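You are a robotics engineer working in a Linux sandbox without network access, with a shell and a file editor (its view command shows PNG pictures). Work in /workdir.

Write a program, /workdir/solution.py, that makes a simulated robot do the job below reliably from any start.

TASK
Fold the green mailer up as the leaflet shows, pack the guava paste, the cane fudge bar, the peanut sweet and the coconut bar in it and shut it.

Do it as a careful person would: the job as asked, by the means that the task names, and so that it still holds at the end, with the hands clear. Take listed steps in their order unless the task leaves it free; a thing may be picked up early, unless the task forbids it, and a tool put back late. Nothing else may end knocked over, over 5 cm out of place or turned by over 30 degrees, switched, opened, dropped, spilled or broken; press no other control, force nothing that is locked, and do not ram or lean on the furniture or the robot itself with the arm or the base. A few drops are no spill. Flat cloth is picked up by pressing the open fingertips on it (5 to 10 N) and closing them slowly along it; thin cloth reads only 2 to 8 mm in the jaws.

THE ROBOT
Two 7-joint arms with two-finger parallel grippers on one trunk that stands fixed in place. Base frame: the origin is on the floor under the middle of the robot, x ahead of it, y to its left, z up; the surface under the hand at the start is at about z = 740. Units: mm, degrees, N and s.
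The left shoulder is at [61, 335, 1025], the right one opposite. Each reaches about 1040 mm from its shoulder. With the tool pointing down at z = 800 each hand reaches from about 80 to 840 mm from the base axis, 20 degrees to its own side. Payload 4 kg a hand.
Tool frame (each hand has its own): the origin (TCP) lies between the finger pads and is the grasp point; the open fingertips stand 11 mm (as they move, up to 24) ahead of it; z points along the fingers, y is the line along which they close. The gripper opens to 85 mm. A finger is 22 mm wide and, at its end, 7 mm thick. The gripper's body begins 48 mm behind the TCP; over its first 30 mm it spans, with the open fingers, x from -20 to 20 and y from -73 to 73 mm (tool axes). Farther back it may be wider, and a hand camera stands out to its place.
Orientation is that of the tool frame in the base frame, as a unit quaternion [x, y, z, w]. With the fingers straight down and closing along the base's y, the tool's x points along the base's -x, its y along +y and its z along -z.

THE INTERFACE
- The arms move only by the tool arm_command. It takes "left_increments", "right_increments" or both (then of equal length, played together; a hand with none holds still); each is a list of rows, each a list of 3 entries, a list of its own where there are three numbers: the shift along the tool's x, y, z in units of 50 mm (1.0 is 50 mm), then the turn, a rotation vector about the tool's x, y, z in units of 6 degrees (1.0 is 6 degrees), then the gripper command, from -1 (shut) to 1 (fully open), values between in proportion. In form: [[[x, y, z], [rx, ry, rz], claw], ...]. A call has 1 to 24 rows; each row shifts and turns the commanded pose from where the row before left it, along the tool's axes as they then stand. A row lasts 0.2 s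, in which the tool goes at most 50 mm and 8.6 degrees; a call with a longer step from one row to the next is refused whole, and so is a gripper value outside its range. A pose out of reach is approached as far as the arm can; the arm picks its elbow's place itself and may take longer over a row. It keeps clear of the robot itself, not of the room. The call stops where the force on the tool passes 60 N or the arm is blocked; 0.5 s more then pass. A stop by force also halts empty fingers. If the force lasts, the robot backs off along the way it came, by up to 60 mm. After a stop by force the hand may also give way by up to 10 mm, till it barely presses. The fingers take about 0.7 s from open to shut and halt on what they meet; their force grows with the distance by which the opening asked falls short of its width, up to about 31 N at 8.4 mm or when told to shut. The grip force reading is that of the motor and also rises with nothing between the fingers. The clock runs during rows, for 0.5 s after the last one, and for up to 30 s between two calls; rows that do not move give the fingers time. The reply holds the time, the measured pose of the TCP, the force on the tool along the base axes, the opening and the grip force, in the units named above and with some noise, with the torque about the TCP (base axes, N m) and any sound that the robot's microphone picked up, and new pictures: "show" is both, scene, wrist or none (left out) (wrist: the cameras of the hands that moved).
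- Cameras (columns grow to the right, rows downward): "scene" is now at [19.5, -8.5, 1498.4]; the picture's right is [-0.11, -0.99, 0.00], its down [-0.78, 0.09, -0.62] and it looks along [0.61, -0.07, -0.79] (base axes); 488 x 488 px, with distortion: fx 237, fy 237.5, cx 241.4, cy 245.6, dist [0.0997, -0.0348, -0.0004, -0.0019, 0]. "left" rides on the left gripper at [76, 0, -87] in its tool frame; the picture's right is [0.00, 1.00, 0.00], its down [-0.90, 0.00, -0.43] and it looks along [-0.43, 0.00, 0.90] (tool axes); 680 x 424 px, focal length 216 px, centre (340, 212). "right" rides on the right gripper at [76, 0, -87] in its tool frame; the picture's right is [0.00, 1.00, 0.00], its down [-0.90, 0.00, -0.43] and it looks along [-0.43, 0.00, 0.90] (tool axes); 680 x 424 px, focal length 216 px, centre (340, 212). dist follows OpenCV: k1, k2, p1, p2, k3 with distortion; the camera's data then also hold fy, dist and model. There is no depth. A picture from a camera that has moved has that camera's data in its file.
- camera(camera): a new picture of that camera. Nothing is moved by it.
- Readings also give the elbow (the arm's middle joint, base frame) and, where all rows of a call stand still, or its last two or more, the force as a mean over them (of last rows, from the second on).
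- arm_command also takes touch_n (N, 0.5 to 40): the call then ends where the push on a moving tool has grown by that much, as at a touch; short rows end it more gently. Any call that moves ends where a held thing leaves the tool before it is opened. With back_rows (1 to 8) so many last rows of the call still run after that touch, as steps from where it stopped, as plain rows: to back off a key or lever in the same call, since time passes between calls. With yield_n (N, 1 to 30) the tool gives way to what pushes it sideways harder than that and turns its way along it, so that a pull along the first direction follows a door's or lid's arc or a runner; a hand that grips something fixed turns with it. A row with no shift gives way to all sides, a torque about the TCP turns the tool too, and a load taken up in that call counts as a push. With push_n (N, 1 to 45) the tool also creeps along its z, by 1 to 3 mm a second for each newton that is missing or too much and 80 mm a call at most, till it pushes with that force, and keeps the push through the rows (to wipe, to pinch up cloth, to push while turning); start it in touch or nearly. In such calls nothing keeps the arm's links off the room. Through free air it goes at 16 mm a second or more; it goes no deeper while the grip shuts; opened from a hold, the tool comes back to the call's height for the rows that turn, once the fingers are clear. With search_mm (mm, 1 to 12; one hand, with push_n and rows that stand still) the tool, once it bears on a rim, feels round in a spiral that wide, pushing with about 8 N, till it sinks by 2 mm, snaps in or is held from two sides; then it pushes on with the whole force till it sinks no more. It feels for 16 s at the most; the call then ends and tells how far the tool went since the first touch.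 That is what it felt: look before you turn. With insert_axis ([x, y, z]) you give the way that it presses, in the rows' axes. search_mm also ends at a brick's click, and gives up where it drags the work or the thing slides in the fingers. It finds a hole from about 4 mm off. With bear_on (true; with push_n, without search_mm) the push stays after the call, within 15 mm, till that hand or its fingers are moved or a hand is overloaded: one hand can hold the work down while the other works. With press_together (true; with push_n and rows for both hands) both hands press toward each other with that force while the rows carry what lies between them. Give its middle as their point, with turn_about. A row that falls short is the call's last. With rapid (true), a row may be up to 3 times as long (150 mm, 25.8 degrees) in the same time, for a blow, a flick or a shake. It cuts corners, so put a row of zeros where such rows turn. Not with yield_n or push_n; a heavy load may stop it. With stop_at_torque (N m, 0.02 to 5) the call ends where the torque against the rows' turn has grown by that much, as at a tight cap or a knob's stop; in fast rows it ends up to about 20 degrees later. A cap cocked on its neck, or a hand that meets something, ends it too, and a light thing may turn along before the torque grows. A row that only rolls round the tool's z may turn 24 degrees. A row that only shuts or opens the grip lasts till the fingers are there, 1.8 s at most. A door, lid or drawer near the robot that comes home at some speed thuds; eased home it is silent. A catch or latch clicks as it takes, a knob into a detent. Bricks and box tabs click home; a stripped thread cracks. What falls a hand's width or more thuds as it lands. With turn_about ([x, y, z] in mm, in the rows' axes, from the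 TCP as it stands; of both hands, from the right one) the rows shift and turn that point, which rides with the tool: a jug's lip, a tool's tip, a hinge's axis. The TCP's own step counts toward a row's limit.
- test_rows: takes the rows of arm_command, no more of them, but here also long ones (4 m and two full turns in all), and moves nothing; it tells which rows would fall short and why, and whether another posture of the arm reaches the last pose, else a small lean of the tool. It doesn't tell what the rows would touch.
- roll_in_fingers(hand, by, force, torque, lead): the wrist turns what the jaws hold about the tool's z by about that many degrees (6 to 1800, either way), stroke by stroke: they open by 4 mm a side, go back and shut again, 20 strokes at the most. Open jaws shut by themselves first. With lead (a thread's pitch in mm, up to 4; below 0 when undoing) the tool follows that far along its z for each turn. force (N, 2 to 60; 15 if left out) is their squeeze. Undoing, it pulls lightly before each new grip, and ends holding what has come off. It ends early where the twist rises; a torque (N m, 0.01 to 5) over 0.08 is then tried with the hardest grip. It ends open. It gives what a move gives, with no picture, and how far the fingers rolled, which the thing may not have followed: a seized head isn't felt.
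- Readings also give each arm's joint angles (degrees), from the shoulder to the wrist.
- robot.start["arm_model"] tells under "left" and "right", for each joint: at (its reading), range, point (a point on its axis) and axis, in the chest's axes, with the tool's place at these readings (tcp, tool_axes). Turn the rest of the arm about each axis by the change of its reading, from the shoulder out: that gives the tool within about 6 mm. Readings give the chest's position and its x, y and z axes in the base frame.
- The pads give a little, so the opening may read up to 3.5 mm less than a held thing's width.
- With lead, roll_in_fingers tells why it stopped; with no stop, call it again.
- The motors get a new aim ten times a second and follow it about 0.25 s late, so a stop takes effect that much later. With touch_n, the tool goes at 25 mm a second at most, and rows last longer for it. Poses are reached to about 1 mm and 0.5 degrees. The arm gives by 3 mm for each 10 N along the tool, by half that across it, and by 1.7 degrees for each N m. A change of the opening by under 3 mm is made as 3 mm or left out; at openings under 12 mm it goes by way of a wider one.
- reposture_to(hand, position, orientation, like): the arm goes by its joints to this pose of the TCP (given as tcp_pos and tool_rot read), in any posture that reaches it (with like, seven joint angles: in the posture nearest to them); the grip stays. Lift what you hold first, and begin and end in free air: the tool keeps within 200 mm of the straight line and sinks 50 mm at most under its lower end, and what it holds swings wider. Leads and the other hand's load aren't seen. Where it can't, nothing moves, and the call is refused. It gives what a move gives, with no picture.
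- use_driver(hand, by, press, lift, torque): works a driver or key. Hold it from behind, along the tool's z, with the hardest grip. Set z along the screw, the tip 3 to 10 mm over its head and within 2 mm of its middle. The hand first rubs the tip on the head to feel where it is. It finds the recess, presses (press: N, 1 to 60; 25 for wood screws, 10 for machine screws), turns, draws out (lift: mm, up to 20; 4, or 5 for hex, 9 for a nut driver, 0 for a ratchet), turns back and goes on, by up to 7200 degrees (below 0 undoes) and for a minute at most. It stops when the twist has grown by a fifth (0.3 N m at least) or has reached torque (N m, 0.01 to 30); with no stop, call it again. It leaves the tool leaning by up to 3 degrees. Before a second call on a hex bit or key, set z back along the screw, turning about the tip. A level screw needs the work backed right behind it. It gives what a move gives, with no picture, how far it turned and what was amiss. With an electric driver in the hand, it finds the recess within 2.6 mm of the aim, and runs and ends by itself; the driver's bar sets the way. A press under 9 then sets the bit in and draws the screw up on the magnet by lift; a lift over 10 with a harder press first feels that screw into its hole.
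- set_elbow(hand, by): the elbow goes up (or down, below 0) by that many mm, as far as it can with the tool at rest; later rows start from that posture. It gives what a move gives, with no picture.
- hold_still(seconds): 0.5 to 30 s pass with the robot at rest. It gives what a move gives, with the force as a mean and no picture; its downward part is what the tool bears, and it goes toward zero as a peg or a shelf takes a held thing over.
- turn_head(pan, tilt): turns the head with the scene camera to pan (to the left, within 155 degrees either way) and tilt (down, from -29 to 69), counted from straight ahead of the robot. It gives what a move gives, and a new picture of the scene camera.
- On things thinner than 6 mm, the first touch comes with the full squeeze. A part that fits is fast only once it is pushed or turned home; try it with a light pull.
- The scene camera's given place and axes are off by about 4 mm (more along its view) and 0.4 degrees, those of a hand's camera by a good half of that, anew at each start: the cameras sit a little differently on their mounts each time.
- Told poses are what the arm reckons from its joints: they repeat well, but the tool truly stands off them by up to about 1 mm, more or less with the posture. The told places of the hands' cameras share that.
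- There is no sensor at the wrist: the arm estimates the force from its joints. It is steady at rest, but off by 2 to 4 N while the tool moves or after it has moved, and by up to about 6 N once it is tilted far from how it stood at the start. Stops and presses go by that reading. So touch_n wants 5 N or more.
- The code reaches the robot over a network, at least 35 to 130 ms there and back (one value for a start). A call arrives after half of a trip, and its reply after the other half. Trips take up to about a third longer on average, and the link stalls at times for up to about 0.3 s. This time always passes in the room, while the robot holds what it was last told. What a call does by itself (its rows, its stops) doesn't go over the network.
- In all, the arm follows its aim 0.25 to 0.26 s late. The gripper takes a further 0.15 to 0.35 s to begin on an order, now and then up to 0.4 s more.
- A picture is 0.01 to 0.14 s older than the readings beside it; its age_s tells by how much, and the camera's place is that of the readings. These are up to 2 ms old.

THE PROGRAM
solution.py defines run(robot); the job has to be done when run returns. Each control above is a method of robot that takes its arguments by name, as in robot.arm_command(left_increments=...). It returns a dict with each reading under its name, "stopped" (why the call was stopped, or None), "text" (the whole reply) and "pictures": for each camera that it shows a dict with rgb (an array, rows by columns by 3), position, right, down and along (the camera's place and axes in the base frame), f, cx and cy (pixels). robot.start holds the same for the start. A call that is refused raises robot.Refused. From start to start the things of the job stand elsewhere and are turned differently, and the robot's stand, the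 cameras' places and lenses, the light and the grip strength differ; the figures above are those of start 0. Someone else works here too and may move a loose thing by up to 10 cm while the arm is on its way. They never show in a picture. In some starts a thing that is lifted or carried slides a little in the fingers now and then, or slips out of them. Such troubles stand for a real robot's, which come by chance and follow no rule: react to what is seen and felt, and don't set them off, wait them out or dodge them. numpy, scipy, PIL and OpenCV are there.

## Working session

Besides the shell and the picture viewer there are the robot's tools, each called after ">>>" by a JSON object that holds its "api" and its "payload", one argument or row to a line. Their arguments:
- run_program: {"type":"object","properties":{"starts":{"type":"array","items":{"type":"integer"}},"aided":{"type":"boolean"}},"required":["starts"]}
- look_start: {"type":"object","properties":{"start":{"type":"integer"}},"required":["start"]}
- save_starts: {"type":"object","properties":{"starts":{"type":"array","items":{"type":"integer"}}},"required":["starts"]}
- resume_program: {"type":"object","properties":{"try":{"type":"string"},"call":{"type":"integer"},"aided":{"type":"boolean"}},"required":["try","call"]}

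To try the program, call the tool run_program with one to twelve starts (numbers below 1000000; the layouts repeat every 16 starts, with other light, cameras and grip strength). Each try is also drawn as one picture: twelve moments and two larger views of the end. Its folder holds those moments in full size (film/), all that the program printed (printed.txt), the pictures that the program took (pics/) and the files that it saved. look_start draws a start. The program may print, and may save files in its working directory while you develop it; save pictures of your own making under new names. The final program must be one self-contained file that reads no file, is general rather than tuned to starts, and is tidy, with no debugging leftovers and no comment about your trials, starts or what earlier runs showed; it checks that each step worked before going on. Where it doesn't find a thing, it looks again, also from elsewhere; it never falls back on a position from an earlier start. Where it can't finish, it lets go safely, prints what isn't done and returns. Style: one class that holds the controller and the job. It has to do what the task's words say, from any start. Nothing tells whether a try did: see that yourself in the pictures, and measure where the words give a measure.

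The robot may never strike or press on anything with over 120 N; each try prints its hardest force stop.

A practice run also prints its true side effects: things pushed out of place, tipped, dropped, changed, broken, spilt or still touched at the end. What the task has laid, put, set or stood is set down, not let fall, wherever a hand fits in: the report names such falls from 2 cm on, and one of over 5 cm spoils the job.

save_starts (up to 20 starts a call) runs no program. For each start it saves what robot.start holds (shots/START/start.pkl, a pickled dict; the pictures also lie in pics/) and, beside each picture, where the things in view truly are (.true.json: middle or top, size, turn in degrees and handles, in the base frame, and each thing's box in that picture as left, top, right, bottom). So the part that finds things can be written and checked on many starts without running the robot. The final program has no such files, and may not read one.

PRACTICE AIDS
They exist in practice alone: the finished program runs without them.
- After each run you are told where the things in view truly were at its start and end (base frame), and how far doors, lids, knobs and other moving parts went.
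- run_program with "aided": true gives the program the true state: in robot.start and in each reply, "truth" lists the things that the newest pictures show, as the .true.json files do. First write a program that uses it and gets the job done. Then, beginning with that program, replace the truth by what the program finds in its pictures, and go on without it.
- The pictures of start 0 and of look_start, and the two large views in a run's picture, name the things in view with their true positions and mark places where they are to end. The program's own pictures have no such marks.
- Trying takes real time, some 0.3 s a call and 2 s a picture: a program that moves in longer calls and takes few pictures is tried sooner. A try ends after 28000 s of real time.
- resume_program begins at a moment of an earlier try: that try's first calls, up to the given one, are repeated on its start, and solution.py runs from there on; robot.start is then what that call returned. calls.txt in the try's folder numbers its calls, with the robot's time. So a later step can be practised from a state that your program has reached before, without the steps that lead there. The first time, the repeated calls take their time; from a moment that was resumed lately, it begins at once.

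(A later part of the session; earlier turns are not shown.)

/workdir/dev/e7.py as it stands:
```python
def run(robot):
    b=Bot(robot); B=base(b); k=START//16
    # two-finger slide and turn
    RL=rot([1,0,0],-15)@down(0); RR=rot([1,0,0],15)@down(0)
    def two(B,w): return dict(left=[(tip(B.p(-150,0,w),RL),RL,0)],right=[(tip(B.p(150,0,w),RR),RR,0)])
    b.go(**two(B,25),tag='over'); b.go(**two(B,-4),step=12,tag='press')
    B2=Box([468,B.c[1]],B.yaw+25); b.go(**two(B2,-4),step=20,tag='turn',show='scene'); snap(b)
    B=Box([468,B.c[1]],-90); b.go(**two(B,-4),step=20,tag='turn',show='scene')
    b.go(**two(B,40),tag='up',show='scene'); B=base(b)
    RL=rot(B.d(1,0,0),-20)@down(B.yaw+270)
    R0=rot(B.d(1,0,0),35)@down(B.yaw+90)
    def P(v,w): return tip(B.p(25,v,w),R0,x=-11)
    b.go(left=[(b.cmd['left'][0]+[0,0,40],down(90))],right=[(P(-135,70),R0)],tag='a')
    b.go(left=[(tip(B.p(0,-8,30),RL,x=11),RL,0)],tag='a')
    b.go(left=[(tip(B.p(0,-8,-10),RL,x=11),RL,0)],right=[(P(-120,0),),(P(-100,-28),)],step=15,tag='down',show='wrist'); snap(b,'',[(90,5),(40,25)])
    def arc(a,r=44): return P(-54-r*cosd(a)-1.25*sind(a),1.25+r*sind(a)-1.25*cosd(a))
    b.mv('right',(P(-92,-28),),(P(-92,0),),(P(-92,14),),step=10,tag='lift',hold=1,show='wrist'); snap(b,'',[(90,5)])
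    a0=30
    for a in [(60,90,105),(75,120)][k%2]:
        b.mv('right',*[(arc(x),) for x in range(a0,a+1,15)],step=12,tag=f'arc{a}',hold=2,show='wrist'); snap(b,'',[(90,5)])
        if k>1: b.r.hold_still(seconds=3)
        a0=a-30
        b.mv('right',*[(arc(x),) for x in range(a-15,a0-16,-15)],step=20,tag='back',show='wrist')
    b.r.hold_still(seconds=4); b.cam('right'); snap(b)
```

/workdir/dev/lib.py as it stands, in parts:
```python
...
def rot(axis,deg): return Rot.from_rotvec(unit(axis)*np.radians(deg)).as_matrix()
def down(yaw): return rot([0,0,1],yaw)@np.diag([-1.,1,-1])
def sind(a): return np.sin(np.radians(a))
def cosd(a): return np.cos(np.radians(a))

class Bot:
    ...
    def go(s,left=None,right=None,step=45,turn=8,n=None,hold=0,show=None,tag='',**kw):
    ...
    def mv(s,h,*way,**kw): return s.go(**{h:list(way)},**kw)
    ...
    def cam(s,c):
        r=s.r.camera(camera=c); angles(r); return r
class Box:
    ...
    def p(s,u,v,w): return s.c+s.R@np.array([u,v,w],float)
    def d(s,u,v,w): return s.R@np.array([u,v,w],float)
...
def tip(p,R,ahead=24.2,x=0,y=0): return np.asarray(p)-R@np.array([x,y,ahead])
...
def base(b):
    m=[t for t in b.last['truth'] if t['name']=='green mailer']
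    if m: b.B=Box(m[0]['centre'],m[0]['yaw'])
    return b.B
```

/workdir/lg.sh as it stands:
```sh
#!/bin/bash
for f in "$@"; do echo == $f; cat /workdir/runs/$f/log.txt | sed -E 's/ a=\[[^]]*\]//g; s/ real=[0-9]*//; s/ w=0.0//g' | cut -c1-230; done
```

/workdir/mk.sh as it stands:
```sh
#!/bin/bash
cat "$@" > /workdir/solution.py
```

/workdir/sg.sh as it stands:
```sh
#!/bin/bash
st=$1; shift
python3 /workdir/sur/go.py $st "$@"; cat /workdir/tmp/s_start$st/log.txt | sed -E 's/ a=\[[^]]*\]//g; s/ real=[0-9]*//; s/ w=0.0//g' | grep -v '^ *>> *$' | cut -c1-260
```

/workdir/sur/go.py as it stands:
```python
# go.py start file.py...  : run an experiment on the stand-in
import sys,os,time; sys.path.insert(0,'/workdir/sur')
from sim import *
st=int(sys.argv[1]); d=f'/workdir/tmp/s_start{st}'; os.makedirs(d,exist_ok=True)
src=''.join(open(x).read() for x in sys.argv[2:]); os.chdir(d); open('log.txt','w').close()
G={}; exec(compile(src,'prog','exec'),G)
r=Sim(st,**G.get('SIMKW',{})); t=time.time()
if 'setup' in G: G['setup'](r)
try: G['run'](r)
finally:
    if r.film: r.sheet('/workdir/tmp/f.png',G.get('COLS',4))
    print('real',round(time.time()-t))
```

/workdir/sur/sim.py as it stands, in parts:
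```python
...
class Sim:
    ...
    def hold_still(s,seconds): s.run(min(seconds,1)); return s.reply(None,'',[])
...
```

>>> {"api": "run_program", "payload": {
  "starts": [10,26,42,58],
  "aided": true
}}

```text
start 10: the program crashed; ended at 6 s after 3 calls; force stops 0; side effects: sweet box right side is still touched; sweet box left side is still touched; sweet box left roll is still touched; picture: runs/008_start10/film.png
truly, at the start (base frame, mm): green mailer middle [569.0, -45.0, 741.0], turned -87.0 degrees; guava paste middle [524.0, 336.0, 750.0], turned -89.0 degrees; green mailer inside top [573.0, -44.0, 743.0], turned -87.0 degrees; cane fudge bar middle [772.0, 323.0, 750.0], turned -90.0 degrees; peanut sweet middle [505.0, -361.0, 749.0], turned 149.0 degrees; coconut bar middle [772.0, -266.0, 749.0], turned 136.0 degrees; green mailer right front ear middle [494.0, -163.0, 741.0], turned to -0.0 degrees (shut 90.0, open 0.0); green mailer right inner wall middle [580.0, -231.0, 741.0], turned to 0.0 degrees (shut 90.0, open 0.0); green mailer right wall top middle [578.0, -199.0, 741.0], turned to 0.0 degrees (shut 90.0, open 0.0); green mailer right outer wall middle [576.0, -167.0, 741.0], turned to -0.0 degrees (shut 90.0, open 0.0); green mailer left inner wall middle [559.0, 142.0, 741.0], turned to 0.0 degrees (shut 90.0, open 0.0); green mailer right back ear middle [657.0, -154.0, 741.0], turned to 0.0 degrees (shut 90.0, open 0.0); green mailer front wall middle [487.0, -49.0, 741.0], turned to 0.0 degrees (shut 90.0, open 0.0); green mailer left wall top middle [561.0, 110.0, 741.0], turned to 0.0 degrees (shut 90.0, open 0.0); green mailer left front ear middle [482.0, 64.0, 741.0], turned to -0.0 degrees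 (shut 90.0, open 0.0); green mailer left outer wall middle [563.0, 78.0, 741.0], turned to -0.0 degrees (shut 90.0, open 0.0)
truly, at the end (base frame, mm): green mailer middle [502.0, -39.0, 742.0], turned -71.0 degrees; guava paste middle [524.0, 336.0, 750.0], turned -89.0 degrees; green mailer inside top [506.0, -37.0, 743.0], turned -71.0 degrees; cane fudge bar middle [772.0, 323.0, 750.0], turned -90.0 degrees; peanut sweet middle [505.0, -361.0, 749.0], turned 149.0 degrees; coconut bar middle [772.0, -266.0, 749.0], turned 136.0 degrees; green mailer right wall top middle [552.0, -185.0, 741.0], turned to 0.2 degrees (shut 90.0, open 0.0); green mailer right outer wall middle [542.0, -155.0, 741.0], turned to -0.0 degrees (shut 90.0, open 0.0); green mailer right inner wall middle [562.0, -215.0, 742.0], turned to 0.0 degrees (shut 90.0, open 0.0); green mailer left wall top middle [452.0, 108.0, 741.0], turned to 0.2 degrees (shut 90.0, open 0.0); green mailer left front ear middle [388.0, 43.0, 742.0], turned to 0.0 degrees (shut 90.0, open 0.0); green mailer left outer wall middle [463.0, 77.0, 742.0], turned to -0.1 degrees (shut 90.0, open 0.0); green mailer left inner wall middle [442.0, 138.0, 742.0], turned to -0.0 degrees (shut 90.0, open 0.0); green mailer right front ear middle [461.0, -172.0, 742.0], turned to 0.0 degrees (shut 90.0, open 0.0); green mailer right back ear middle [616.0, -120.0, 742.0], turned to 0.0 degrees (shut 90.0, open 0.0); green mailer left back ear middle [543.0, 95.0, 742.0], turned to 0.0 degrees (shut 90.0, open 0.0)
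truly, parts that move: green mailer right front ear turns from 90 (shut) to 0 (open) degrees: -0 at the start, -0 to -0 on the way, 0 at the end; green mailer right inner wall turns from 90 (shut) to 0 (open) degrees: 0 at the start, 0 to 0 on the way, 0 at the end; green mailer right wall top turns from 90 (shut) to 0 (open) degrees: 0 at the start, 0 to 0.2 on the way, 0.2 at the end; green mailer right outer wall turns from 90 (shut) to 0 (open) degrees: -0 at the start, -0 to -0 on the way, -0 at the end; green mailer left inner wall turns from 90 (shut) to 0 (open) degrees: 0 at the start, 0 to 0 on the way, -0 at the end; green mailer right back ear turns from 90 (shut) to 0 (open) degrees: 0 at the start, 0 to 0 on the way, 0 at the end; green mailer front wall turns from 90 (shut) to 0 (open) degrees: 0 at the start, 0 to 0 on the way, 0 at the end; green mailer left wall top turns from 90 (shut) to 0 (open) degrees: 0 at the start, 0 to 0.2 on the way, 0.2 at the end
Traceback (most recent call last):
  File "solution.py", line 92, in run
    B2=Box([468,B.c[1]],B.yaw+25); b.go(**two(B2,-4),step=20,tag='turn',show='scene'); snap(b)
                                                                                       ~~~~^^^
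  File "solution.py", line 81, in snap
    if hasattr(b.r,'snap'): b.r.snap(tag,views,**k)
                            ~~~~~~~~^^^^^^^^^^^^^^^
TypeError: Robot.__getattr__.<locals>.call() takes 0 positional arguments but 2 were given

start 26: the program crashed; ended at 6 s after 3 calls; force stops 0; side effects: sweet box right side is still touched; sweet box left side is still touched; sweet box left roll is still touched; picture: runs/008_start26/film.png
truly, at the start (base frame, mm): green mailer middle [569.0, -45.0, 741.0], turned -87.0 degrees; guava paste middle [524.0, 336.0, 750.0], turned -89.0 degrees; green mailer inside top [573.0, -44.0, 743.0], turned -87.0 degrees; cane fudge bar middle [772.0, 323.0, 750.0], turned -90.0 degrees; peanut sweet middle [505.0, -361.0, 749.0], turned 149.0 degrees; coconut bar middle [772.0, -266.0, 749.0], turned 136.0 degrees; green mailer left inner wall middle [559.0, 142.0, 741.0], turned to 0.0 degrees (shut 90.0, open 0.0); green mailer left wall top middle [561.0, 110.0, 741.0], turned to 0.0 degrees (shut 90.0, open 0.0); green mailer left outer wall middle [563.0, 78.0, 741.0], turned to -0.0 degrees (shut 90.0, open 0.0); green mailer left front ear middle [482.0, 64.0, 741.0], turned to -0.0 degrees (shut 90.0, open 0.0); green mailer right front ear middle [494.0, -163.0, 741.0], turned to -0.0 degrees (shut 90.0, open 0.0); green mailer left back ear middle [645.0, 73.0, 741.0], turned to 0.0 degrees (shut 90.0, open 0.0); green mailer right inner wall middle [580.0, -231.0, 741.0], turned to 0.0 degrees (shut 90.0, open 0.0); green mailer right wall top middle [578.0, -199.0, 741.0], turned to 0.0 degrees (shut 90.0, open 0.0); green mailer right outer wall middle [576.0, -167.0, 741.0], turned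 to -0.0 degrees (shut 90.0, open 0.0); green mailer front wall middle [487.0, -49.0, 741.0], turned to 0.0 degrees (shut 90.0, open 0.0)
truly, at the end (base frame, mm): green mailer middle [500.0, -39.0, 742.0], turned -71.0 degrees; guava paste middle [524.0, 336.0, 750.0], turned -89.0 degrees; green mailer inside top [504.0, -37.0, 743.0], turned -71.0 degrees; cane fudge bar middle [772.0, 323.0, 750.0], turned -90.0 degrees; peanut sweet middle [505.0, -361.0, 749.0], turned 149.0 degrees; coconut bar middle [772.0, -266.0, 749.0], turned 136.0 degrees; green mailer right wall top middle [552.0, -185.0, 741.0], turned to 0.2 degrees (shut 90.0, open 0.0); green mailer right outer wall middle [541.0, -154.0, 741.0], turned to -0.0 degrees (shut 90.0, open 0.0); green mailer right inner wall middle [562.0, -215.0, 742.0], turned to -0.0 degrees (shut 90.0, open 0.0); green mailer left wall top middle [449.0, 107.0, 741.0], turned to 0.1 degrees (shut 90.0, open 0.0); green mailer left front ear middle [386.0, 41.0, 742.0], turned to 0.0 degrees (shut 90.0, open 0.0); green mailer left inner wall middle [439.0, 137.0, 742.0], turned to 0.0 degrees (shut 90.0, open 0.0); green mailer left outer wall middle [460.0, 77.0, 742.0], turned to -0.0 degrees (shut 90.0, open 0.0); green mailer right front ear middle [461.0, -173.0, 742.0], turned to 0.0 degrees (shut 90.0, open 0.0); green mailer right back ear middle [615.0, -119.0, 742.0], turned to 0.0 degrees (shut 90.0, open 0.0); green mailer left back ear middle [540.0, 96.0, 742.0], turned to 0.0 degrees (shut 90.0, open 0.0)
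truly, parts that move: green mailer left inner wall turns from 90 (shut) to 0 (open) degrees: 0 at the start, 0 to 0 on the way, 0 at the end; green mailer left wall top turns from 90 (shut) to 0 (open) degrees: 0 at the start, 0 to 0.1 on the way, 0.1 at the end; green mailer left outer wall turns from 90 (shut) to 0 (open) degrees: -0 at the start, -0 to -0 on the way, -0 at the end; green mailer left front ear turns from 90 (shut) to 0 (open) degrees: -0 at the start, -0 to -0 on the way, 0 at the end; green mailer right front ear turns from 90 (shut) to 0 (open) degrees: -0 at the start, -0 to -0 on the way, 0 at the end; green mailer left back ear turns from 90 (shut) to 0 (open) degrees: 0 at the start, 0 to 0 on the way, 0 at the end; green mailer right inner wall turns from 90 (shut) to 0 (open) degrees: 0 at the start, 0 to 0 on the way, -0 at the end; green mailer right wall top turns from 90 (shut) to 0 (open) degrees: 0 at the start, 0 to 0.2 on the way, 0.2 at the end
Traceback (most recent call last):
  File "solution.py", line 92, in run
    B2=Box([468,B.c[1]],B.yaw+25); b.go(**two(B2,-4),step=20,tag='turn',show='scene'); snap(b)
                                                                                       ~~~~^^^
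  File "solution.py", line 81, in snap
    if hasattr(b.r,'snap'): b.r.snap(tag,views,**k)
                            ~~~~~~~~^^^^^^^^^^^^^^^
TypeError: Robot.__getattr__.<locals>.call() takes 0 positional arguments but 2 were given

start 42: the program crashed; ended at 6 s after 3 calls; force stops 0; side effects: sweet box right side is still touched; sweet box left side is still touched; sweet box left roll is still touched; picture: runs/008_start42/film.png
truly, at the start (base frame, mm): green mailer middle [569.0, -45.0, 741.0], turned -87.0 degrees; guava paste middle [524.0, 336.0, 750.0], turned -89.0 degrees; green mailer inside top [573.0, -44.0, 743.0], turned -87.0 degrees; cane fudge bar middle [772.0, 323.0, 750.0], turned -90.0 degrees; peanut sweet middle [505.0, -361.0, 749.0], turned 149.0 degrees; coconut bar middle [772.0, -266.0, 749.0], turned 136.0 degrees; green mailer left inner wall middle [559.0, 142.0, 741.0], turned to 0.0 degrees (shut 90.0, open 0.0); green mailer right inner wall middle [580.0, -231.0, 741.0], turned to 0.0 degrees (shut 90.0, open 0.0); green mailer left wall top middle [561.0, 110.0, 741.0], turned to 0.0 degrees (shut 90.0, open 0.0); green mailer right wall top middle [578.0, -199.0, 741.0], turned to 0.0 degrees (shut 90.0, open 0.0); green mailer right front ear middle [494.0, -163.0, 741.0], turned to -0.0 degrees (shut 90.0, open 0.0); green mailer left outer wall middle [563.0, 78.0, 741.0], turned to -0.0 degrees (shut 90.0, open 0.0); green mailer right outer wall middle [576.0, -167.0, 741.0], turned to -0.0 degrees (shut 90.0, open 0.0); green mailer left front ear middle [482.0, 64.0, 741.0], turned to -0.0 degrees (shut 90.0, open 0.0); green mailer left back ear middle [645.0, 73.0, 741.0], turned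 to 0.0 degrees (shut 90.0, open 0.0); green mailer right back ear middle [657.0, -154.0, 741.0], turned to 0.0 degrees (shut 90.0, open 0.0)
truly, at the end (base frame, mm): green mailer middle [500.0, -39.0, 742.0], turned -71.0 degrees; guava paste middle [524.0, 336.0, 750.0], turned -89.0 degrees; green mailer inside top [504.0, -38.0, 743.0], turned -71.0 degrees; cane fudge bar middle [772.0, 323.0, 750.0], turned -90.0 degrees; peanut sweet middle [505.0, -361.0, 749.0], turned 149.0 degrees; coconut bar middle [772.0, -266.0, 749.0], turned 136.0 degrees; green mailer right wall top middle [551.0, -185.0, 741.0], turned to 0.2 degrees (shut 90.0, open 0.0); green mailer right outer wall middle [540.0, -155.0, 741.0], turned to -0.0 degrees (shut 90.0, open 0.0); green mailer right inner wall middle [561.0, -215.0, 742.0], turned to 0.0 degrees (shut 90.0, open 0.0); green mailer left wall top middle [450.0, 108.0, 741.0], turned to 0.2 degrees (shut 90.0, open 0.0); green mailer left front ear middle [386.0, 42.0, 742.0], turned to 0.0 degrees (shut 90.0, open 0.0); green mailer left outer wall middle [460.0, 77.0, 742.0], turned to -0.0 degrees (shut 90.0, open 0.0); green mailer left inner wall middle [439.0, 138.0, 742.0], turned to 0.0 degrees (shut 90.0, open 0.0); green mailer right front ear middle [460.0, -173.0, 742.0], turned to 0.0 degrees (shut 90.0, open 0.0); green mailer right back ear middle [614.0, -120.0, 742.0], turned to 0.0 degrees (shut 90.0, open 0.0); green mailer left back ear middle [540.0, 95.0, 742.0], turned to 0.0 degrees (shut 90.0, open 0.0)
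truly, parts that move: green mailer left inner wall turns from 90 (shut) to 0 (open) degrees: 0 at the start, 0 to 0 on the way, 0 at the end; green mailer right inner wall turns from 90 (shut) to 0 (open) degrees: 0 at the start, 0 to 0 on the way, 0 at the end; green mailer left wall top turns from 90 (shut) to 0 (open) degrees: 0 at the start, 0 to 0.2 on the way, 0.2 at the end; green mailer right wall top turns from 90 (shut) to 0 (open) degrees: 0 at the start, 0 to 0.2 on the way, 0.2 at the end; green mailer right front ear turns from 90 (shut) to 0 (open) degrees: -0 at the start, -0 to -0 on the way, 0 at the end; green mailer left outer wall turns from 90 (shut) to 0 (open) degrees: -0 at the start, -0 to -0 on the way, -0 at the end; green mailer right outer wall turns from 90 (shut) to 0 (open) degrees: -0 at the start, -0 to -0 on the way, -0 at the end; green mailer left front ear turns from 90 (shut) to 0 (open) degrees: -0 at the start, -0 to -0 on the way, 0 at the end
Traceback (most recent call last):
  File "solution.py", line 92, in run
    B2=Box([468,B.c[1]],B.yaw+25); b.go(**two(B2,-4),step=20,tag='turn',show='scene'); snap(b)
                                                                                       ~~~~^^^
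  File "solution.py", line 81, in snap
    if hasattr(b.r,'snap'): b.r.snap(tag,views,**k)
                            ~~~~~~~~^^^^^^^^^^^^^^^
TypeError: Robot.__getattr__.<locals>.call() takes 0 positional arguments but 2 were given

start 58: the program crashed; ended at 6 s after 3 calls; force stops 0; side effects: sweet box right side is still touched; sweet box left side is still touched; sweet box left roll is still touched; picture: runs/008_start58/film.png
truly, at the start (base frame, mm): green mailer middle [569.0, -45.0, 741.0], turned -87.0 degrees; guava paste middle [524.0, 336.0, 750.0], turned -89.0 degrees; green mailer inside top [573.0, -44.0, 743.0], turned -87.0 degrees; cane fudge bar middle [772.0, 323.0, 750.0], turned -90.0 degrees; peanut sweet middle [505.0, -361.0, 749.0], turned 149.0 degrees; coconut bar middle [772.0, -266.0, 749.0], turned 136.0 degrees; green mailer right front ear middle [494.0, -163.0, 741.0], turned to -0.0 degrees (shut 90.0, open 0.0); green mailer right wall top middle [578.0, -199.0, 741.0], turned to 0.0 degrees (shut 90.0, open 0.0); green mailer right inner wall middle [580.0, -231.0, 741.0], turned to 0.0 degrees (shut 90.0, open 0.0); green mailer right outer wall middle [576.0, -167.0, 741.0], turned to -0.0 degrees (shut 90.0, open 0.0); green mailer front wall middle [487.0, -49.0, 741.0], turned to 0.0 degrees (shut 90.0, open 0.0); green mailer right back ear middle [657.0, -154.0, 741.0], turned to 0.0 degrees (shut 90.0, open 0.0); green mailer left inner wall middle [559.0, 142.0, 741.0], turned to 0.0 degrees (shut 90.0, open 0.0); green mailer left wall top middle [561.0, 110.0, 741.0], turned to 0.0 degrees (shut 90.0, open 0.0); green mailer left outer wall middle [563.0, 78.0, 741.0], turned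 to -0.0 degrees (shut 90.0, open 0.0); green mailer left front ear middle [482.0, 64.0, 741.0], turned to -0.0 degrees (shut 90.0, open 0.0)
truly, at the end (base frame, mm): green mailer middle [503.0, -38.0, 742.0], turned -71.0 degrees; guava paste middle [524.0, 336.0, 750.0], turned -89.0 degrees; green mailer inside top [506.0, -37.0, 743.0], turned -71.0 degrees; cane fudge bar middle [772.0, 323.0, 750.0], turned -90.0 degrees; peanut sweet middle [505.0, -361.0, 749.0], turned 149.0 degrees; coconut bar middle [772.0, -266.0, 749.0], turned 136.0 degrees; green mailer right wall top middle [552.0, -185.0, 741.0], turned to 0.2 degrees (shut 90.0, open 0.0); green mailer right outer wall middle [542.0, -154.0, 741.0], turned to -0.0 degrees (shut 90.0, open 0.0); green mailer right inner wall middle [562.0, -215.0, 742.0], turned to 0.0 degrees (shut 90.0, open 0.0); green mailer left wall top middle [453.0, 109.0, 741.0], turned to 0.1 degrees (shut 90.0, open 0.0); green mailer left front ear middle [389.0, 43.0, 742.0], turned to 0.0 degrees (shut 90.0, open 0.0); green mailer left inner wall middle [443.0, 139.0, 742.0], turned to 0.0 degrees (shut 90.0, open 0.0); green mailer left outer wall middle [464.0, 78.0, 742.0], turned to -0.0 degrees (shut 90.0, open 0.0); green mailer right front ear middle [462.0, -172.0, 742.0], turned to 0.0 degrees (shut 90.0, open 0.0); green mailer right back ear middle [616.0, -120.0, 742.0], turned to 0.0 degrees (shut 90.0, open 0.0); green mailer left back ear middle [544.0, 96.0, 742.0], turned to 0.0 degrees (shut 90.0, open 0.0)
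truly, parts that move: green mailer right front ear turns from 90 (shut) to 0 (open) degrees: -0 at the start, -0 to -0 on the way, 0 at the end; green mailer right wall top turns from 90 (shut) to 0 (open) degrees: 0 at the start, 0 to 0.2 on the way, 0.2 at the end; green mailer right inner wall turns from 90 (shut) to 0 (open) degrees: 0 at the start, 0 to 0 on the way, 0 at the end; green mailer right outer wall turns from 90 (shut) to 0 (open) degrees: -0 at the start, -0 to -0 on the way, -0 at the end; green mailer front wall turns from 90 (shut) to 0 (open) degrees: 0 at the start, 0 to 0 on the way, 0 at the end; green mailer right back ear turns from 90 (shut) to 0 (open) degrees: 0 at the start, 0 to 0 on the way, 0 at the end; green mailer left inner wall turns from 90 (shut) to 0 (open) degrees: 0 at the start, 0 to 0 on the way, 0 at the end; green mailer left wall top turns from 90 (shut) to 0 (open) degrees: 0 at the start, 0 to 0.1 on the way, 0.1 at the end
Traceback (most recent call last):
  File "solution.py", line 92, in run
    B2=Box([468,B.c[1]],B.yaw+25); b.go(**two(B2,-4),step=20,tag='turn',show='scene'); snap(b)
                                                                                       ~~~~^^^
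  File "solution.py", line 81, in snap
    if hasattr(b.r,'snap'): b.r.snap(tag,views,**k)
                            ~~~~~~~~^^^^^^^^^^^^^^^
TypeError: Robot.__getattr__.<locals>.call() takes 0 positional arguments but 2 were given
```

```bash
cd /workdir; ./lg.sh 008_start10; sed -i "s/if hasattr(b.r,'snap'):/if type(b.r).__name__=='Sim':/" dev/lib.py; ./lg.sh 007_start26 | head -14
```

```text
== 008_start10
[over] t=2.3  | l p=[560.5, 110.4, 788.3] e=[-0.6, -0.7, -0.1] F=[1.1, -1.0, -0.1] | r p=[577.3, -201.7, 788.2] e=[0.4, -0.6, -0.2] F=[-0.3, 0.4, -0.3]
[press] t=3.5  | l p=[560.8, 110.8, 766.1] e=[-0.3, -0.3, 6.7] F=[-3.3, 0.9, 12.5] | r p=[577.1, -201.3, 765.8] e=[0.2, -0.2, 6.4] F=[-3.0, -2.5, 12.1]
[turn] t=5.9  | l p=[404.2, 91.3, 766.7] e=[6.6, -2.4, 7.3] F=[7.2, -0.7, 10.9] | r p=[539.0, -181.0, 765.7] e=[0.6, 2.7, 6.3] F=[-1.1, 1.0, 12.4]
      truth: BASE [502.0, -39.0, 742.0] -71.0 tilt 0
== 007_start26
[a] t=2.2  | l p=[589.8, -43.7, 770.9] e=[0.8, 0.3, -0.1] F=[-0.1, -0.5, -0.8] w=85.0 | r p=[450.5, -250.1, 899.9] e=[0.5, -0.1, -0.1] F=[0.7, -0.4, 2.4]
[down] t=3.5  | l p=[589.6, -44.6, 753.2] e=[0.6, -0.6, 12.2] F=[-5.2, 3.2, 18.0] w=85.4
[turn20] t=5.3  | l p=[592.9, -44.3, 751.3] e=[3.9, -0.3, 10.3] F=[0.6, 3.4, 14.4] w=88.1
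      truth: BASE [570.0, -45.0, 741.0] -87.0 tilt 0
[turn-23] t=6.4  | l p=[590.6, -46.9, 750.9] e=[1.6, -2.9, 9.9] F=[-1.3, -1.0, 13.6] w=87.8
      truth: BASE [571.0, -45.0, 741.0] -87.0 tilt 0
[slow40] t=8.6  | l p=[555.9, -44.9, 751.0] e=[6.9, -0.9, 10.0] F=[5.4, -1.0, 13.7] w=88.1
      truth: BASE [536.0, -43.0, 741.0] -88.0 tilt 0
[fast] t=9.7  | l p=[491.9, -45.6, 750.6] e=[6.9, -1.6, 9.6] F=[5.4, -0.1, 12.9] w=88.1
      truth: BASE [478.0, -47.0, 741.0] -87.0 tilt 0
[up] t=10.7 stopped in row 1 (left hand): the held thing left the tool; the commanded pose is now the measured one | l p=[484.5, -44.3, 780.2] e=[-0.5, -0.3, -0.8] F=[-0.2, 0.3, -0.6] w=85.0
    >> stopped in row 1 (left hand): the held thing left the tool; the commanded pose is now the measured one
      truth: BASE [476.0, -46.0, 741.0] -87.0 tilt 0
```

```bash
cd /workdir; python3 - <<'EOF'
s=open('dev/e7.py').read()
a=s.index("    # two-finger"); b=s.index("    RL=rot(B.d(1,0,0),-20)")
s=s[:a]+'''    RL=RR=down(0)
    def two(B,w): return dict(left=[(tip(B.p(-125,10,w),RL),RL,0)],right=[(tip(B.p(125,10,w),RR),RR,0)])
    b.go(**two(B,25),tag='over'); b.go(**two(B,-5),step=12,tag='press')
    B2=Box([520,B.c[1]],B.yaw+12); b.go(**two(B2,-5),step=10,tag='turn',show='scene')
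    B=base(b); B=Box([468+B2.c[0]-B.c[0],B2.c[1]],-90+B2.yaw-B.yaw); b.go(**two(B,-5),step=20,tag='turn',show='scene')
    b.go(**two(B,40),tag='up',show='scene'); B=base(b)
'''+s[b:]
s=s.replace("for a in [(60,90,105),(75,120)][k%2]:","for a in (60,90,110):").replace("        if k>1: b.r.hold_still(seconds=3)\n","        if a==110: b.r.hold_still(seconds=3); b.mv('right',(None,),tag='held',hold=2,show='wrist')\n")
open('dev/e7.py','w').write(s)
EOF
./mk.sh dev/lib.py dev/e7.py; ./sg.sh 10 dev/lib.py dev/e7.py | grep -i -E "warn|error|truth"
```

```text
      truth: BASE [525.6, -43.6, 741.2] -77.8 tilt 0.0, right wall top=0.4, left wall top=0.5
      truth: BASE [473.0, -45.5, 741.2] -86.8 tilt 0.0, right wall top=0.4, left wall top=0.5
      truth: BASE [473.0, -45.5, 741.2] -86.8 tilt 0.0
      truth: BASE [473.0, -45.5, 741.2] -86.8 tilt 0.0
      truth: BASE [473.2, -45.5, 741.2] -86.7 tilt 0.0, front wall=28.7
      truth: BASE [473.3, -45.5, 741.2] -86.7 tilt 0.0, front wall=56.2
      truth: BASE [473.3, -45.5, 741.2] -86.7 tilt 0.0, front wall=42.9
      truth: BASE [473.4, -45.5, 741.2] -86.7 tilt 0.0, front wall=86.5
      truth: BASE [473.4, -45.5, 741.2] -86.7 tilt 0.0, front wall=72.9
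      truth: BASE [473.6, -45.5, 741.2] -86.6 tilt 0.0, front wall=101.3
      truth: BASE [473.8, -45.5, 741.2] -86.6 tilt 0.0, front wall=101
      truth: BASE [473.8, -45.5, 741.2] -86.6 tilt 0.0, front wall=87.7
      truth: BASE [473.8, -45.5, 741.2] -86.6 tilt 0.0, front wall=87.7
```

>>> {"api": "run_program", "payload": {
  "starts": [10],
  "aided": true
}}

```text
start 10: the program ran to its end; ended at 37 s after 19 calls; force stops 0; side effects: sweet box is still touched; sweet box front is still touched; picture: runs/009_start10/film.png
truly, at the start (base frame, mm): green mailer middle [569.0, -45.0, 741.0], turned -87.0 degrees; guava paste middle [524.0, 336.0, 750.0], turned -89.0 degrees; green mailer inside top [573.0, -44.0, 743.0], turned -87.0 degrees; cane fudge bar middle [772.0, 323.0, 750.0], turned -90.0 degrees; peanut sweet middle [505.0, -361.0, 749.0], turned 149.0 degrees; coconut bar middle [772.0, -266.0, 749.0], turned 136.0 degrees; green mailer right front ear middle [494.0, -163.0, 741.0], turned to -0.0 degrees (shut 90.0, open 0.0); green mailer right inner wall middle [580.0, -231.0, 741.0], turned to 0.0 degrees (shut 90.0, open 0.0); green mailer right wall top middle [578.0, -199.0, 741.0], turned to 0.0 degrees (shut 90.0, open 0.0); green mailer right outer wall middle [576.0, -167.0, 741.0], turned to -0.0 degrees (shut 90.0, open 0.0); green mailer left inner wall middle [559.0, 142.0, 741.0], turned to 0.0 degrees (shut 90.0, open 0.0); green mailer right back ear middle [657.0, -154.0, 741.0], turned to 0.0 degrees (shut 90.0, open 0.0); green mailer front wall middle [487.0, -49.0, 741.0], turned to 0.0 degrees (shut 90.0, open 0.0); green mailer left wall top middle [561.0, 110.0, 741.0], turned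 to 0.0 degrees (shut 90.0, open 0.0); green mailer left front ear middle [482.0, 64.0, 741.0], turned to -0.0 degrees (shut 90.0, open 0.0); green mailer left outer wall middle [563.0, 78.0, 741.0], turned to -0.0 degrees (shut 90.0, open 0.0)
truly, at the end (base frame, mm): green mailer middle [483.0, -46.0, 741.0], turned -85.0 degrees; guava paste middle [524.0, 336.0, 750.0], turned -89.0 degrees; green mailer inside top [487.0, -46.0, 743.0], turned -85.0 degrees; cane fudge bar middle [772.0, 323.0, 750.0], turned -90.0 degrees; peanut sweet middle [505.0, -361.0, 749.0], turned 149.0 degrees; coconut bar middle [772.0, -266.0, 749.0], turned 136.0 degrees; green mailer front wall middle [416.0, -52.0, 767.0], turned to 63.7 degrees (shut 90.0, open 0.0); green mailer back wall middle [566.0, -39.0, 742.0], turned to 0.0 degrees (shut 90.0, open 0.0); green mailer right front ear middle [427.0, -165.0, 766.0], turned to 0.0 degrees (shut 90.0, open 0.0); green mailer right outer wall middle [493.0, -168.0, 742.0], turned to 0.0 degrees (shut 90.0, open 0.0); green mailer left outer wall middle [472.0, 76.0, 742.0], turned to 0.0 degrees (shut 90.0, open 0.0); green mailer left front ear middle [407.0, 62.0, 766.0], turned to 0.0 degrees (shut 90.0, open 0.0); green mailer right back ear middle [574.0, -152.0, 742.0], turned to 0.0 degrees (shut 90.0, open 0.0); green mailer left back ear middle [554.0, 74.0, 742.0], turned to 0.0 degrees (shut 90.0, open 0.0); green mailer right wall top middle [496.0, -200.0, 742.0], turned to 0.2 degrees (shut 90.0, open 0.0); green mailer left wall top middle [469.0, 108.0, 742.0], turned to 0.2 degrees (shut 90.0, open 0.0)
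truly, parts that move: green mailer right front ear turns from 90 (shut) to 0 (open) degrees: -0 at the start, -0 to -0 on the way, 0 at the end; green mailer right inner wall turns from 90 (shut) to 0 (open) degrees: 0 at the start, 0 to 0 on the way, 0 at the end; green mailer right wall top turns from 90 (shut) to 0 (open) degrees: 0 at the start, 0 to 0.2 on the way, 0.2 at the end; green mailer right outer wall turns from 90 (shut) to 0 (open) degrees: -0 at the start, -0 to -0 on the way, 0 at the end; green mailer left inner wall turns from 90 (shut) to 0 (open) degrees: 0 at the start, 0 to 0 on the way, 0 at the end; green mailer right back ear turns from 90 (shut) to 0 (open) degrees: 0 at the start, 0 to 0 on the way, 0 at the end; green mailer front wall turns from 90 (shut) to 0 (open) degrees: 0 at the start, 0 to 101.1 on the way, 63.7 at the end; green mailer left wall top turns from 90 (shut) to 0 (open) degrees: 0 at the start, 0 to 0.2 on the way, 0.2 at the end
```

```bash
cd /workdir; ./lg.sh 009_start10
```

```text
== 009_start10
[over] t=2.2  | l p=[572.3, 79.9, 789.5] e=[-0.1, -0.5, 0.3] F=[0.7, -0.4, -0.4] | r p=[585.6, -169.1, 788.9] e=[0.1, 0.2, -0.3] F=[-1.1, 0.3, -0.7]
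[press] t=3.4  | l p=[572.4, 80.1, 766.5] e=[-0.0, -0.3, 7.3] F=[-3.7, 0.9, 12.3] | r p=[584.9, -168.9, 766.2] e=[-0.6, 0.4, 7.0] F=[-3.6, -1.2, 12.6]
[turn] t=5.6  | l p=[502.7, 76.8, 766.9] e=[5.4, -1.5, 7.7] F=[6.2, -1.5, 9.7] | r p=[563.5, -162.3, 766.2] e=[1.5, 0.9, 7.0] F=[-0.6, -1.2, 11.8]
      truth: BASE [538.0, -42.0, 741.0] -81.0 tilt 0
[turn] t=7.2  | l p=[449.0, 78.5, 766.6] e=[2.1, -1.9, 7.4] F=[3.1, -1.7, 12.1] | r p=[478.9, -166.9, 766.5] e=[5.9, 1.4, 7.3] F=[6.8, 0.0, 13.9]
      truth: BASE [482.0, -45.0, 742.0] -85.0 tilt 0
[up] t=8.0  | l p=[446.2, 79.6, 804.1] e=[-0.7, -0.8, -0.1] F=[-1.0, -1.4, -0.4] | r p=[472.6, -168.2, 803.6] e=[-0.4, 0.1, -0.6] F=[-0.3, 0.3, 0.6]
      truth: BASE [481.0, -45.0, 742.0] -86.0 tilt 0
[a] t=11.7  | l p=[447.2, 79.4, 844.1] e=[0.3, -1.0, -0.1] F=[0.1, -0.5, -1.7] | r p=[326.1, -81.0, 823.9] e=[0.9, -0.0, 0.4] F=[-2.0, -0.9, -1.6]
[a] t=14.7  | l p=[470.6, -45.8, 796.2] e=[-0.4, -0.1, -0.3] F=[-1.2, -0.1, -0.6]
[down] t=16.9  | l p=[471.4, -46.5, 768.5] e=[0.4, -0.8, 12.0] F=[-6.4, 4.5, 22.4] | r p=[360.6, -78.3, 725.3] e=[0.4, 0.2, -0.2] F=[-3.3, 0.2, -1.8]
      truth: BASE [481.0, -45.0, 741.0] -86.0 tilt 0
[lift] t=18.9  | r p=[367.6, -77.8, 766.4] e=[-0.5, 0.2, -1.1] F=[-5.0, 0.9, -6.7]
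      truth: BASE [483.0, -46.0, 741.0] -85.0 tilt 0, front wall=29.3
[arc60] t=20.5  | r p=[382.6, -77.1, 791.6] e=[-0.4, -0.2, -0.6] F=[-4.8, 0.0, -6.7]
      truth: BASE [483.0, -46.0, 741.0] -85.0 tilt 0, front wall=57.3
[back] t=21.7  | r p=[363.9, -78.1, 765.3] e=[0.6, 0.2, 0.4] F=[-2.2, 0.9, -2.0]
      truth: BASE [483.0, -46.0, 741.0] -85.0 tilt 0, front wall=26.2
[arc90] t=23.7  | r p=[403.2, -74.8, 799.0] e=[-1.6, 0.6, 0.2] F=[-6.0, 1.2, -4.0]
      truth: BASE [483.0, -46.0, 741.0] -85.0 tilt 0, front wall=85.7
[back] t=24.9  | r p=[374.6, -77.4, 784.9] e=[0.5, 0.1, -0.1] F=[-2.2, 0.0, -1.5]
      truth: BASE [483.0, -46.0, 741.0] -85.0 tilt 0, front wall=46.6
[arc110] t=26.7  | r p=[414.8, -73.9, 797.8] e=[-1.4, 0.7, 0.2] F=[-6.3, 0.8, -2.3]
      truth: BASE [483.0, -46.0, 741.0] -85.0 tilt 0, front wall=100.9
[held] t=31.5  | r p=[415.0, -73.9, 797.8] e=[-1.2, 0.7, 0.2] F=[-5.9, 1.0, -2.4]
      truth: BASE [483.0, -46.0, 741.0] -85.0 tilt 0, front wall=101.1
[back] t=32.7  | r p=[386.6, -76.3, 794.3] e=[0.2, 0.4, 0.2] F=[-1.0, 0.6, -3.0]
      truth: BASE [483.0, -46.0, 741.0] -85.0 tilt 0, front wall=63.9
      truth: BASE [483.0, -46.0, 741.0] -85.0 tilt 0, front wall=63.7
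```

```bash
cd /workdir; cat runs/009_start10/calls.txt | tail -6; cat > dev/e8.py <<'EOF'
def run(robot):
    b=Bot(robot); B=Box([483,-46],-85.3)
    R0=b.cmd['right'][1]
    def P(v,w): return tip(B.p(25,v,w),R0,x=-11)
    def arc(a,r=44): return P(-54-r*cosd(a)-1.25*sind(a),1.25+r*sind(a)-1.25*cosd(a))
    for a in (100,90,80,70,55,40,20,0): b.mv('right',(arc(a),),step=15,tag=f'{a}',hold=2,show='wrist')
    b.mv('right',(P(-125,0),),tag='free',hold=2,show='wrist')
    b.r.hold_still(seconds=2); b.cam('right')
    b.mv('right',(arc(20),),(arc(40),),(arc(60),),step=15,tag='60',hold=2,show='wrist')
    for a in (80,95,110): b.mv('right',(arc(a),),step=15,tag=f'{a}',hold=2,show='wrist')
    b.mv('right',(arc(125),),step=15,tag='125',hold=2,show='wrist')
    b.mv('right',(arc(90),),(arc(50),),(P(-125,20),),step=30,tag='free',hold=2,show='wrist')
EOF
./mk.sh dev/lib.py dev/e8.py
```

```text
14 26.7 s arm_command
15 30.3 s hold_still
16 31.5 s arm_command
17 32.7 s arm_command
18 37.3 s hold_still
19 37.4 s camera
```

>>> {"api": "resume_program", "payload": {
  "try": "009_start10",
  "call": 16,
  "aided": true
}}

```text
start 10: the program ran to its end; ended at 55 s after 17 calls; force stops 0; side effects: sweet box is still touched; picture: runs/010_start10/film.png
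truly, at the start (base frame, mm): green mailer middle [569.0, -45.0, 741.0], turned -87.0 degrees; guava paste middle [524.0, 336.0, 750.0], turned -89.0 degrees; green mailer inside top [573.0, -44.0, 743.0], turned -87.0 degrees; cane fudge bar middle [772.0, 323.0, 750.0], turned -90.0 degrees; peanut sweet middle [505.0, -361.0, 749.0], turned 149.0 degrees; coconut bar middle [772.0, -266.0, 749.0], turned 136.0 degrees; green mailer right front ear middle [494.0, -163.0, 741.0], turned to -0.0 degrees (shut 90.0, open 0.0); green mailer right inner wall middle [580.0, -231.0, 741.0], turned to 0.0 degrees (shut 90.0, open 0.0); green mailer right wall top middle [578.0, -199.0, 741.0], turned to 0.0 degrees (shut 90.0, open 0.0); green mailer right outer wall middle [576.0, -167.0, 741.0], turned to -0.0 degrees (shut 90.0, open 0.0); green mailer left inner wall middle [559.0, 142.0, 741.0], turned to 0.0 degrees (shut 90.0, open 0.0); green mailer right back ear middle [657.0, -154.0, 741.0], turned to 0.0 degrees (shut 90.0, open 0.0); green mailer front wall middle [487.0, -49.0, 741.0], turned to 0.0 degrees (shut 90.0, open 0.0); green mailer left wall top middle [561.0, 110.0, 741.0], turned to 0.0 degrees (shut 90.0, open 0.0); green mailer left front ear middle [482.0, 64.0, 741.0], turned to -0.0 degrees (shut 90.0, open 0.0); green mailer left outer wall middle [563.0, 78.0, 741.0], turned to -0.0 degrees (shut 90.0, open 0.0)
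truly, at the end (base frame, mm): green mailer middle [483.0, -46.0, 741.0], turned -85.0 degrees; guava paste middle [524.0, 336.0, 750.0], turned -89.0 degrees; green mailer inside top [487.0, -46.0, 743.0], turned -85.0 degrees; cane fudge bar middle [772.0, 323.0, 750.0], turned -90.0 degrees; peanut sweet middle [505.0, -361.0, 749.0], turned 149.0 degrees; coconut bar middle [772.0, -266.0, 749.0], turned 136.0 degrees; green mailer front wall middle [417.0, -52.0, 768.0], turned to 65.2 degrees (shut 90.0, open 0.0); green mailer back wall middle [566.0, -39.0, 742.0], turned to 0.0 degrees (shut 90.0, open 0.0); green mailer right front ear middle [427.0, -165.0, 767.0], turned to 0.0 degrees (shut 90.0, open 0.0); green mailer right outer wall middle [493.0, -168.0, 742.0], turned to 0.0 degrees (shut 90.0, open 0.0); green mailer left outer wall middle [472.0, 76.0, 742.0], turned to 0.0 degrees (shut 90.0, open 0.0); green mailer left front ear middle [408.0, 62.0, 767.0], turned to 0.0 degrees (shut 90.0, open 0.0); green mailer right back ear middle [574.0, -152.0, 742.0], turned to 0.0 degrees (shut 90.0, open 0.0); green mailer left back ear middle [554.0, 74.0, 742.0], turned to 0.0 degrees (shut 90.0, open 0.0); green mailer right wall top middle [496.0, -200.0, 742.0], turned to 0.2 degrees (shut 90.0, open 0.0); green mailer left wall top middle [470.0, 108.0, 742.0], turned to 0.2 degrees (shut 90.0, open 0.0)
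truly, parts that move: green mailer right front ear turns from 90 (shut) to 0 (open) degrees: -0 at the start, -0 to -0 on the way, 0 at the end; green mailer right inner wall turns from 90 (shut) to 0 (open) degrees: 0 at the start, 0 to 0 on the way, 0 at the end; green mailer right wall top turns from 90 (shut) to 0 (open) degrees: 0 at the start, 0 to 0.2 on the way, 0.2 at the end; green mailer right outer wall turns from 90 (shut) to 0 (open) degrees: -0 at the start, -0 to -0 on the way, 0 at the end; green mailer left inner wall turns from 90 (shut) to 0 (open) degrees: 0 at the start, 0 to 0 on the way, 0 at the end; green mailer right back ear turns from 90 (shut) to 0 (open) degrees: 0 at the start, 0 to 0 on the way, 0 at the end; green mailer front wall turns from 90 (shut) to 0 (open) degrees: 0 at the start, 0 to 125.4 on the way, 65.2 at the end; green mailer left wall top turns from 90 (shut) to 0 (open) degrees: 0 at the start, 0 to 0.2 on the way, 0.2 at the end
```

```bash
cd /workdir; ls runs | tail -2; ./lg.sh $(ls runs | tail -1)
```

```text
009_start10
010_start10
== 010_start10
[100] t=32.7  | r p=[415.6, -76.0, 798.0] e=[0.8, 0.5, -0.3] F=[-4.9, 2.1, -1.1]
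      truth: BASE [483.0, -46.0, 741.0] -85.0 tilt 0, front wall=101.5
[90] t=34.0  | r p=[407.8, -78.1, 798.4] e=[0.7, -1.0, -0.3] F=[-2.3, 0.2, -1.7]
      truth: BASE [483.0, -46.0, 741.0] -85.0 tilt 0, front wall=91.2
[80] t=35.1  | r p=[400.9, -78.8, 797.7] e=[1.4, -1.1, -0.2] F=[-3.5, 0.7, -1.7]
      truth: BASE [483.0, -46.0, 741.0] -85.0 tilt 0, front wall=82.4
[70] t=36.4  | r p=[393.3, -79.6, 795.1] e=[1.1, -1.2, -0.6] F=[-2.5, 0.7, -2.7]
      truth: BASE [483.0, -46.0, 741.0] -85.0 tilt 0, front wall=71.7
[55] t=37.6  | r p=[383.5, -80.5, 789.5] e=[1.3, -1.3, -0.6] F=[-2.8, 0.5, -1.3]
      truth: BASE [483.0, -46.0, 741.0] -85.0 tilt 0, front wall=57.9
[40] t=38.8  | r p=[375.2, -80.6, 781.4] e=[1.2, -0.7, -0.7] F=[-2.9, -0.7, -1.9]
      truth: BASE [483.0, -46.0, 741.0] -85.0 tilt 0, front wall=57.9
[20] t=40.2  | r p=[367.9, -81.0, 768.0] e=[1.1, -0.6, -0.6] F=[-1.9, 0.0, -2.2]
      truth: BASE [483.0, -46.0, 741.0] -85.0 tilt 0, front wall=57.8
[0] t=41.6  | r p=[366.1, -81.3, 753.1] e=[1.6, -0.7, -0.4] F=[-2.3, 0.0, -1.5]
      truth: BASE [483.0, -46.0, 741.0] -85.0 tilt 0, front wall=57.8
[free] t=42.9  | r p=[339.6, -84.3, 753.0] e=[2.0, -1.5, -0.5] F=[-1.9, 1.4, -1.9]
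      truth: BASE [483.0, -46.0, 741.0] -85.0 tilt 0, front wall=57.8
      truth: BASE [483.0, -46.0, 741.0] -85.0 tilt 0, front wall=57.8
[60] t=48.0  | r p=[386.5, -79.6, 791.7] e=[1.1, -0.7, -0.5] F=[-4.4, 0.6, -2.6]
      truth: BASE [483.0, -46.0, 741.0] -85.0 tilt 0, front wall=61.6
[80] t=49.4  | r p=[401.2, -78.5, 797.0] e=[1.7, -0.8, -0.9] F=[-4.5, -0.6, -4.2]
      truth: BASE [483.0, -46.0, 741.0] -85.0 tilt 0, front wall=82.5
[95] t=50.6  | r p=[411.8, -77.8, 798.4] e=[0.8, -1.0, -0.3] F=[-6.2, -0.4, -3.6]
      truth: BASE [483.0, -46.0, 741.0] -85.0 tilt 0, front wall=96.1
[110] t=51.8  | r p=[422.5, -76.9, 796.2] e=[0.3, -1.0, -0.3] F=[-6.7, 0.6, -2.1]
      truth: BASE [483.0, -46.0, 741.0] -85.0 tilt 0, front wall=110.5
[125] t=53.0  | r p=[433.5, -75.8, 792.0] e=[1.0, -0.8, 0.5] F=[-6.9, 0.2, -1.4]
      truth: BASE [483.0, -46.0, 741.0] -85.0 tilt 0, front wall=125.4
[free] t=55.0  | r p=[339.2, -83.2, 773.0] e=[1.6, -0.4, -0.5] F=[-2.6, -0.3, -1.9]
      truth: BASE [483.0, -46.0, 741.0] -85.0 tilt 0, front wall=65.2
```

```bash
cd /workdir; (head -2; tail -2) < runs/010_start10/calls.txt; tail -2 runs/010_start10/calls.txt; cat > dev/e8.py <<'EOF'
def run(robot):
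    b=Bot(robot); B=Box([483,-46],-85.3)
    R0=b.cmd['right'][1]
    def P(v,w): return tip(B.p(25,v,w),R0,x=-11)
    def arc(a,r=44): return P(-54-r*cosd(a)-1.25*sind(a),1.25+r*sind(a)-1.25*cosd(a))
    def cyc(top,wait):
        b.mv('right',*[(arc(a),) for a in range(50,top+1,15)],step=25,tag=f'{top}',show='wrist')
        if wait: b.r.hold_still(seconds=wait)
        b.mv('right',*[(arc(a),) for a in range(top-15,49,-30)],(arc(40),),step=30,tag='free',hold=1,show='wrist')
    cyc(125,0); cyc(125,12)
    p=b.cmd['left'][0]
    b.mv('left',(p+[0,0,25],),(p+B.d(0,50,25),),(p+B.d(0,50,-10),),tag='holder back')
    cyc(140,0); cyc(155,0); cyc(170,0)
    b.r.hold_still(seconds=5); b.cam('right')
EOF
./mk.sh dev/lib.py dev/e8.py
```

```text
1 2.2 s arm_command
2 3.4 s arm_command
32 53.0 s arm_command
33 55.0 s arm_command
32 53.0 s arm_command
33 55.0 s arm_command
```

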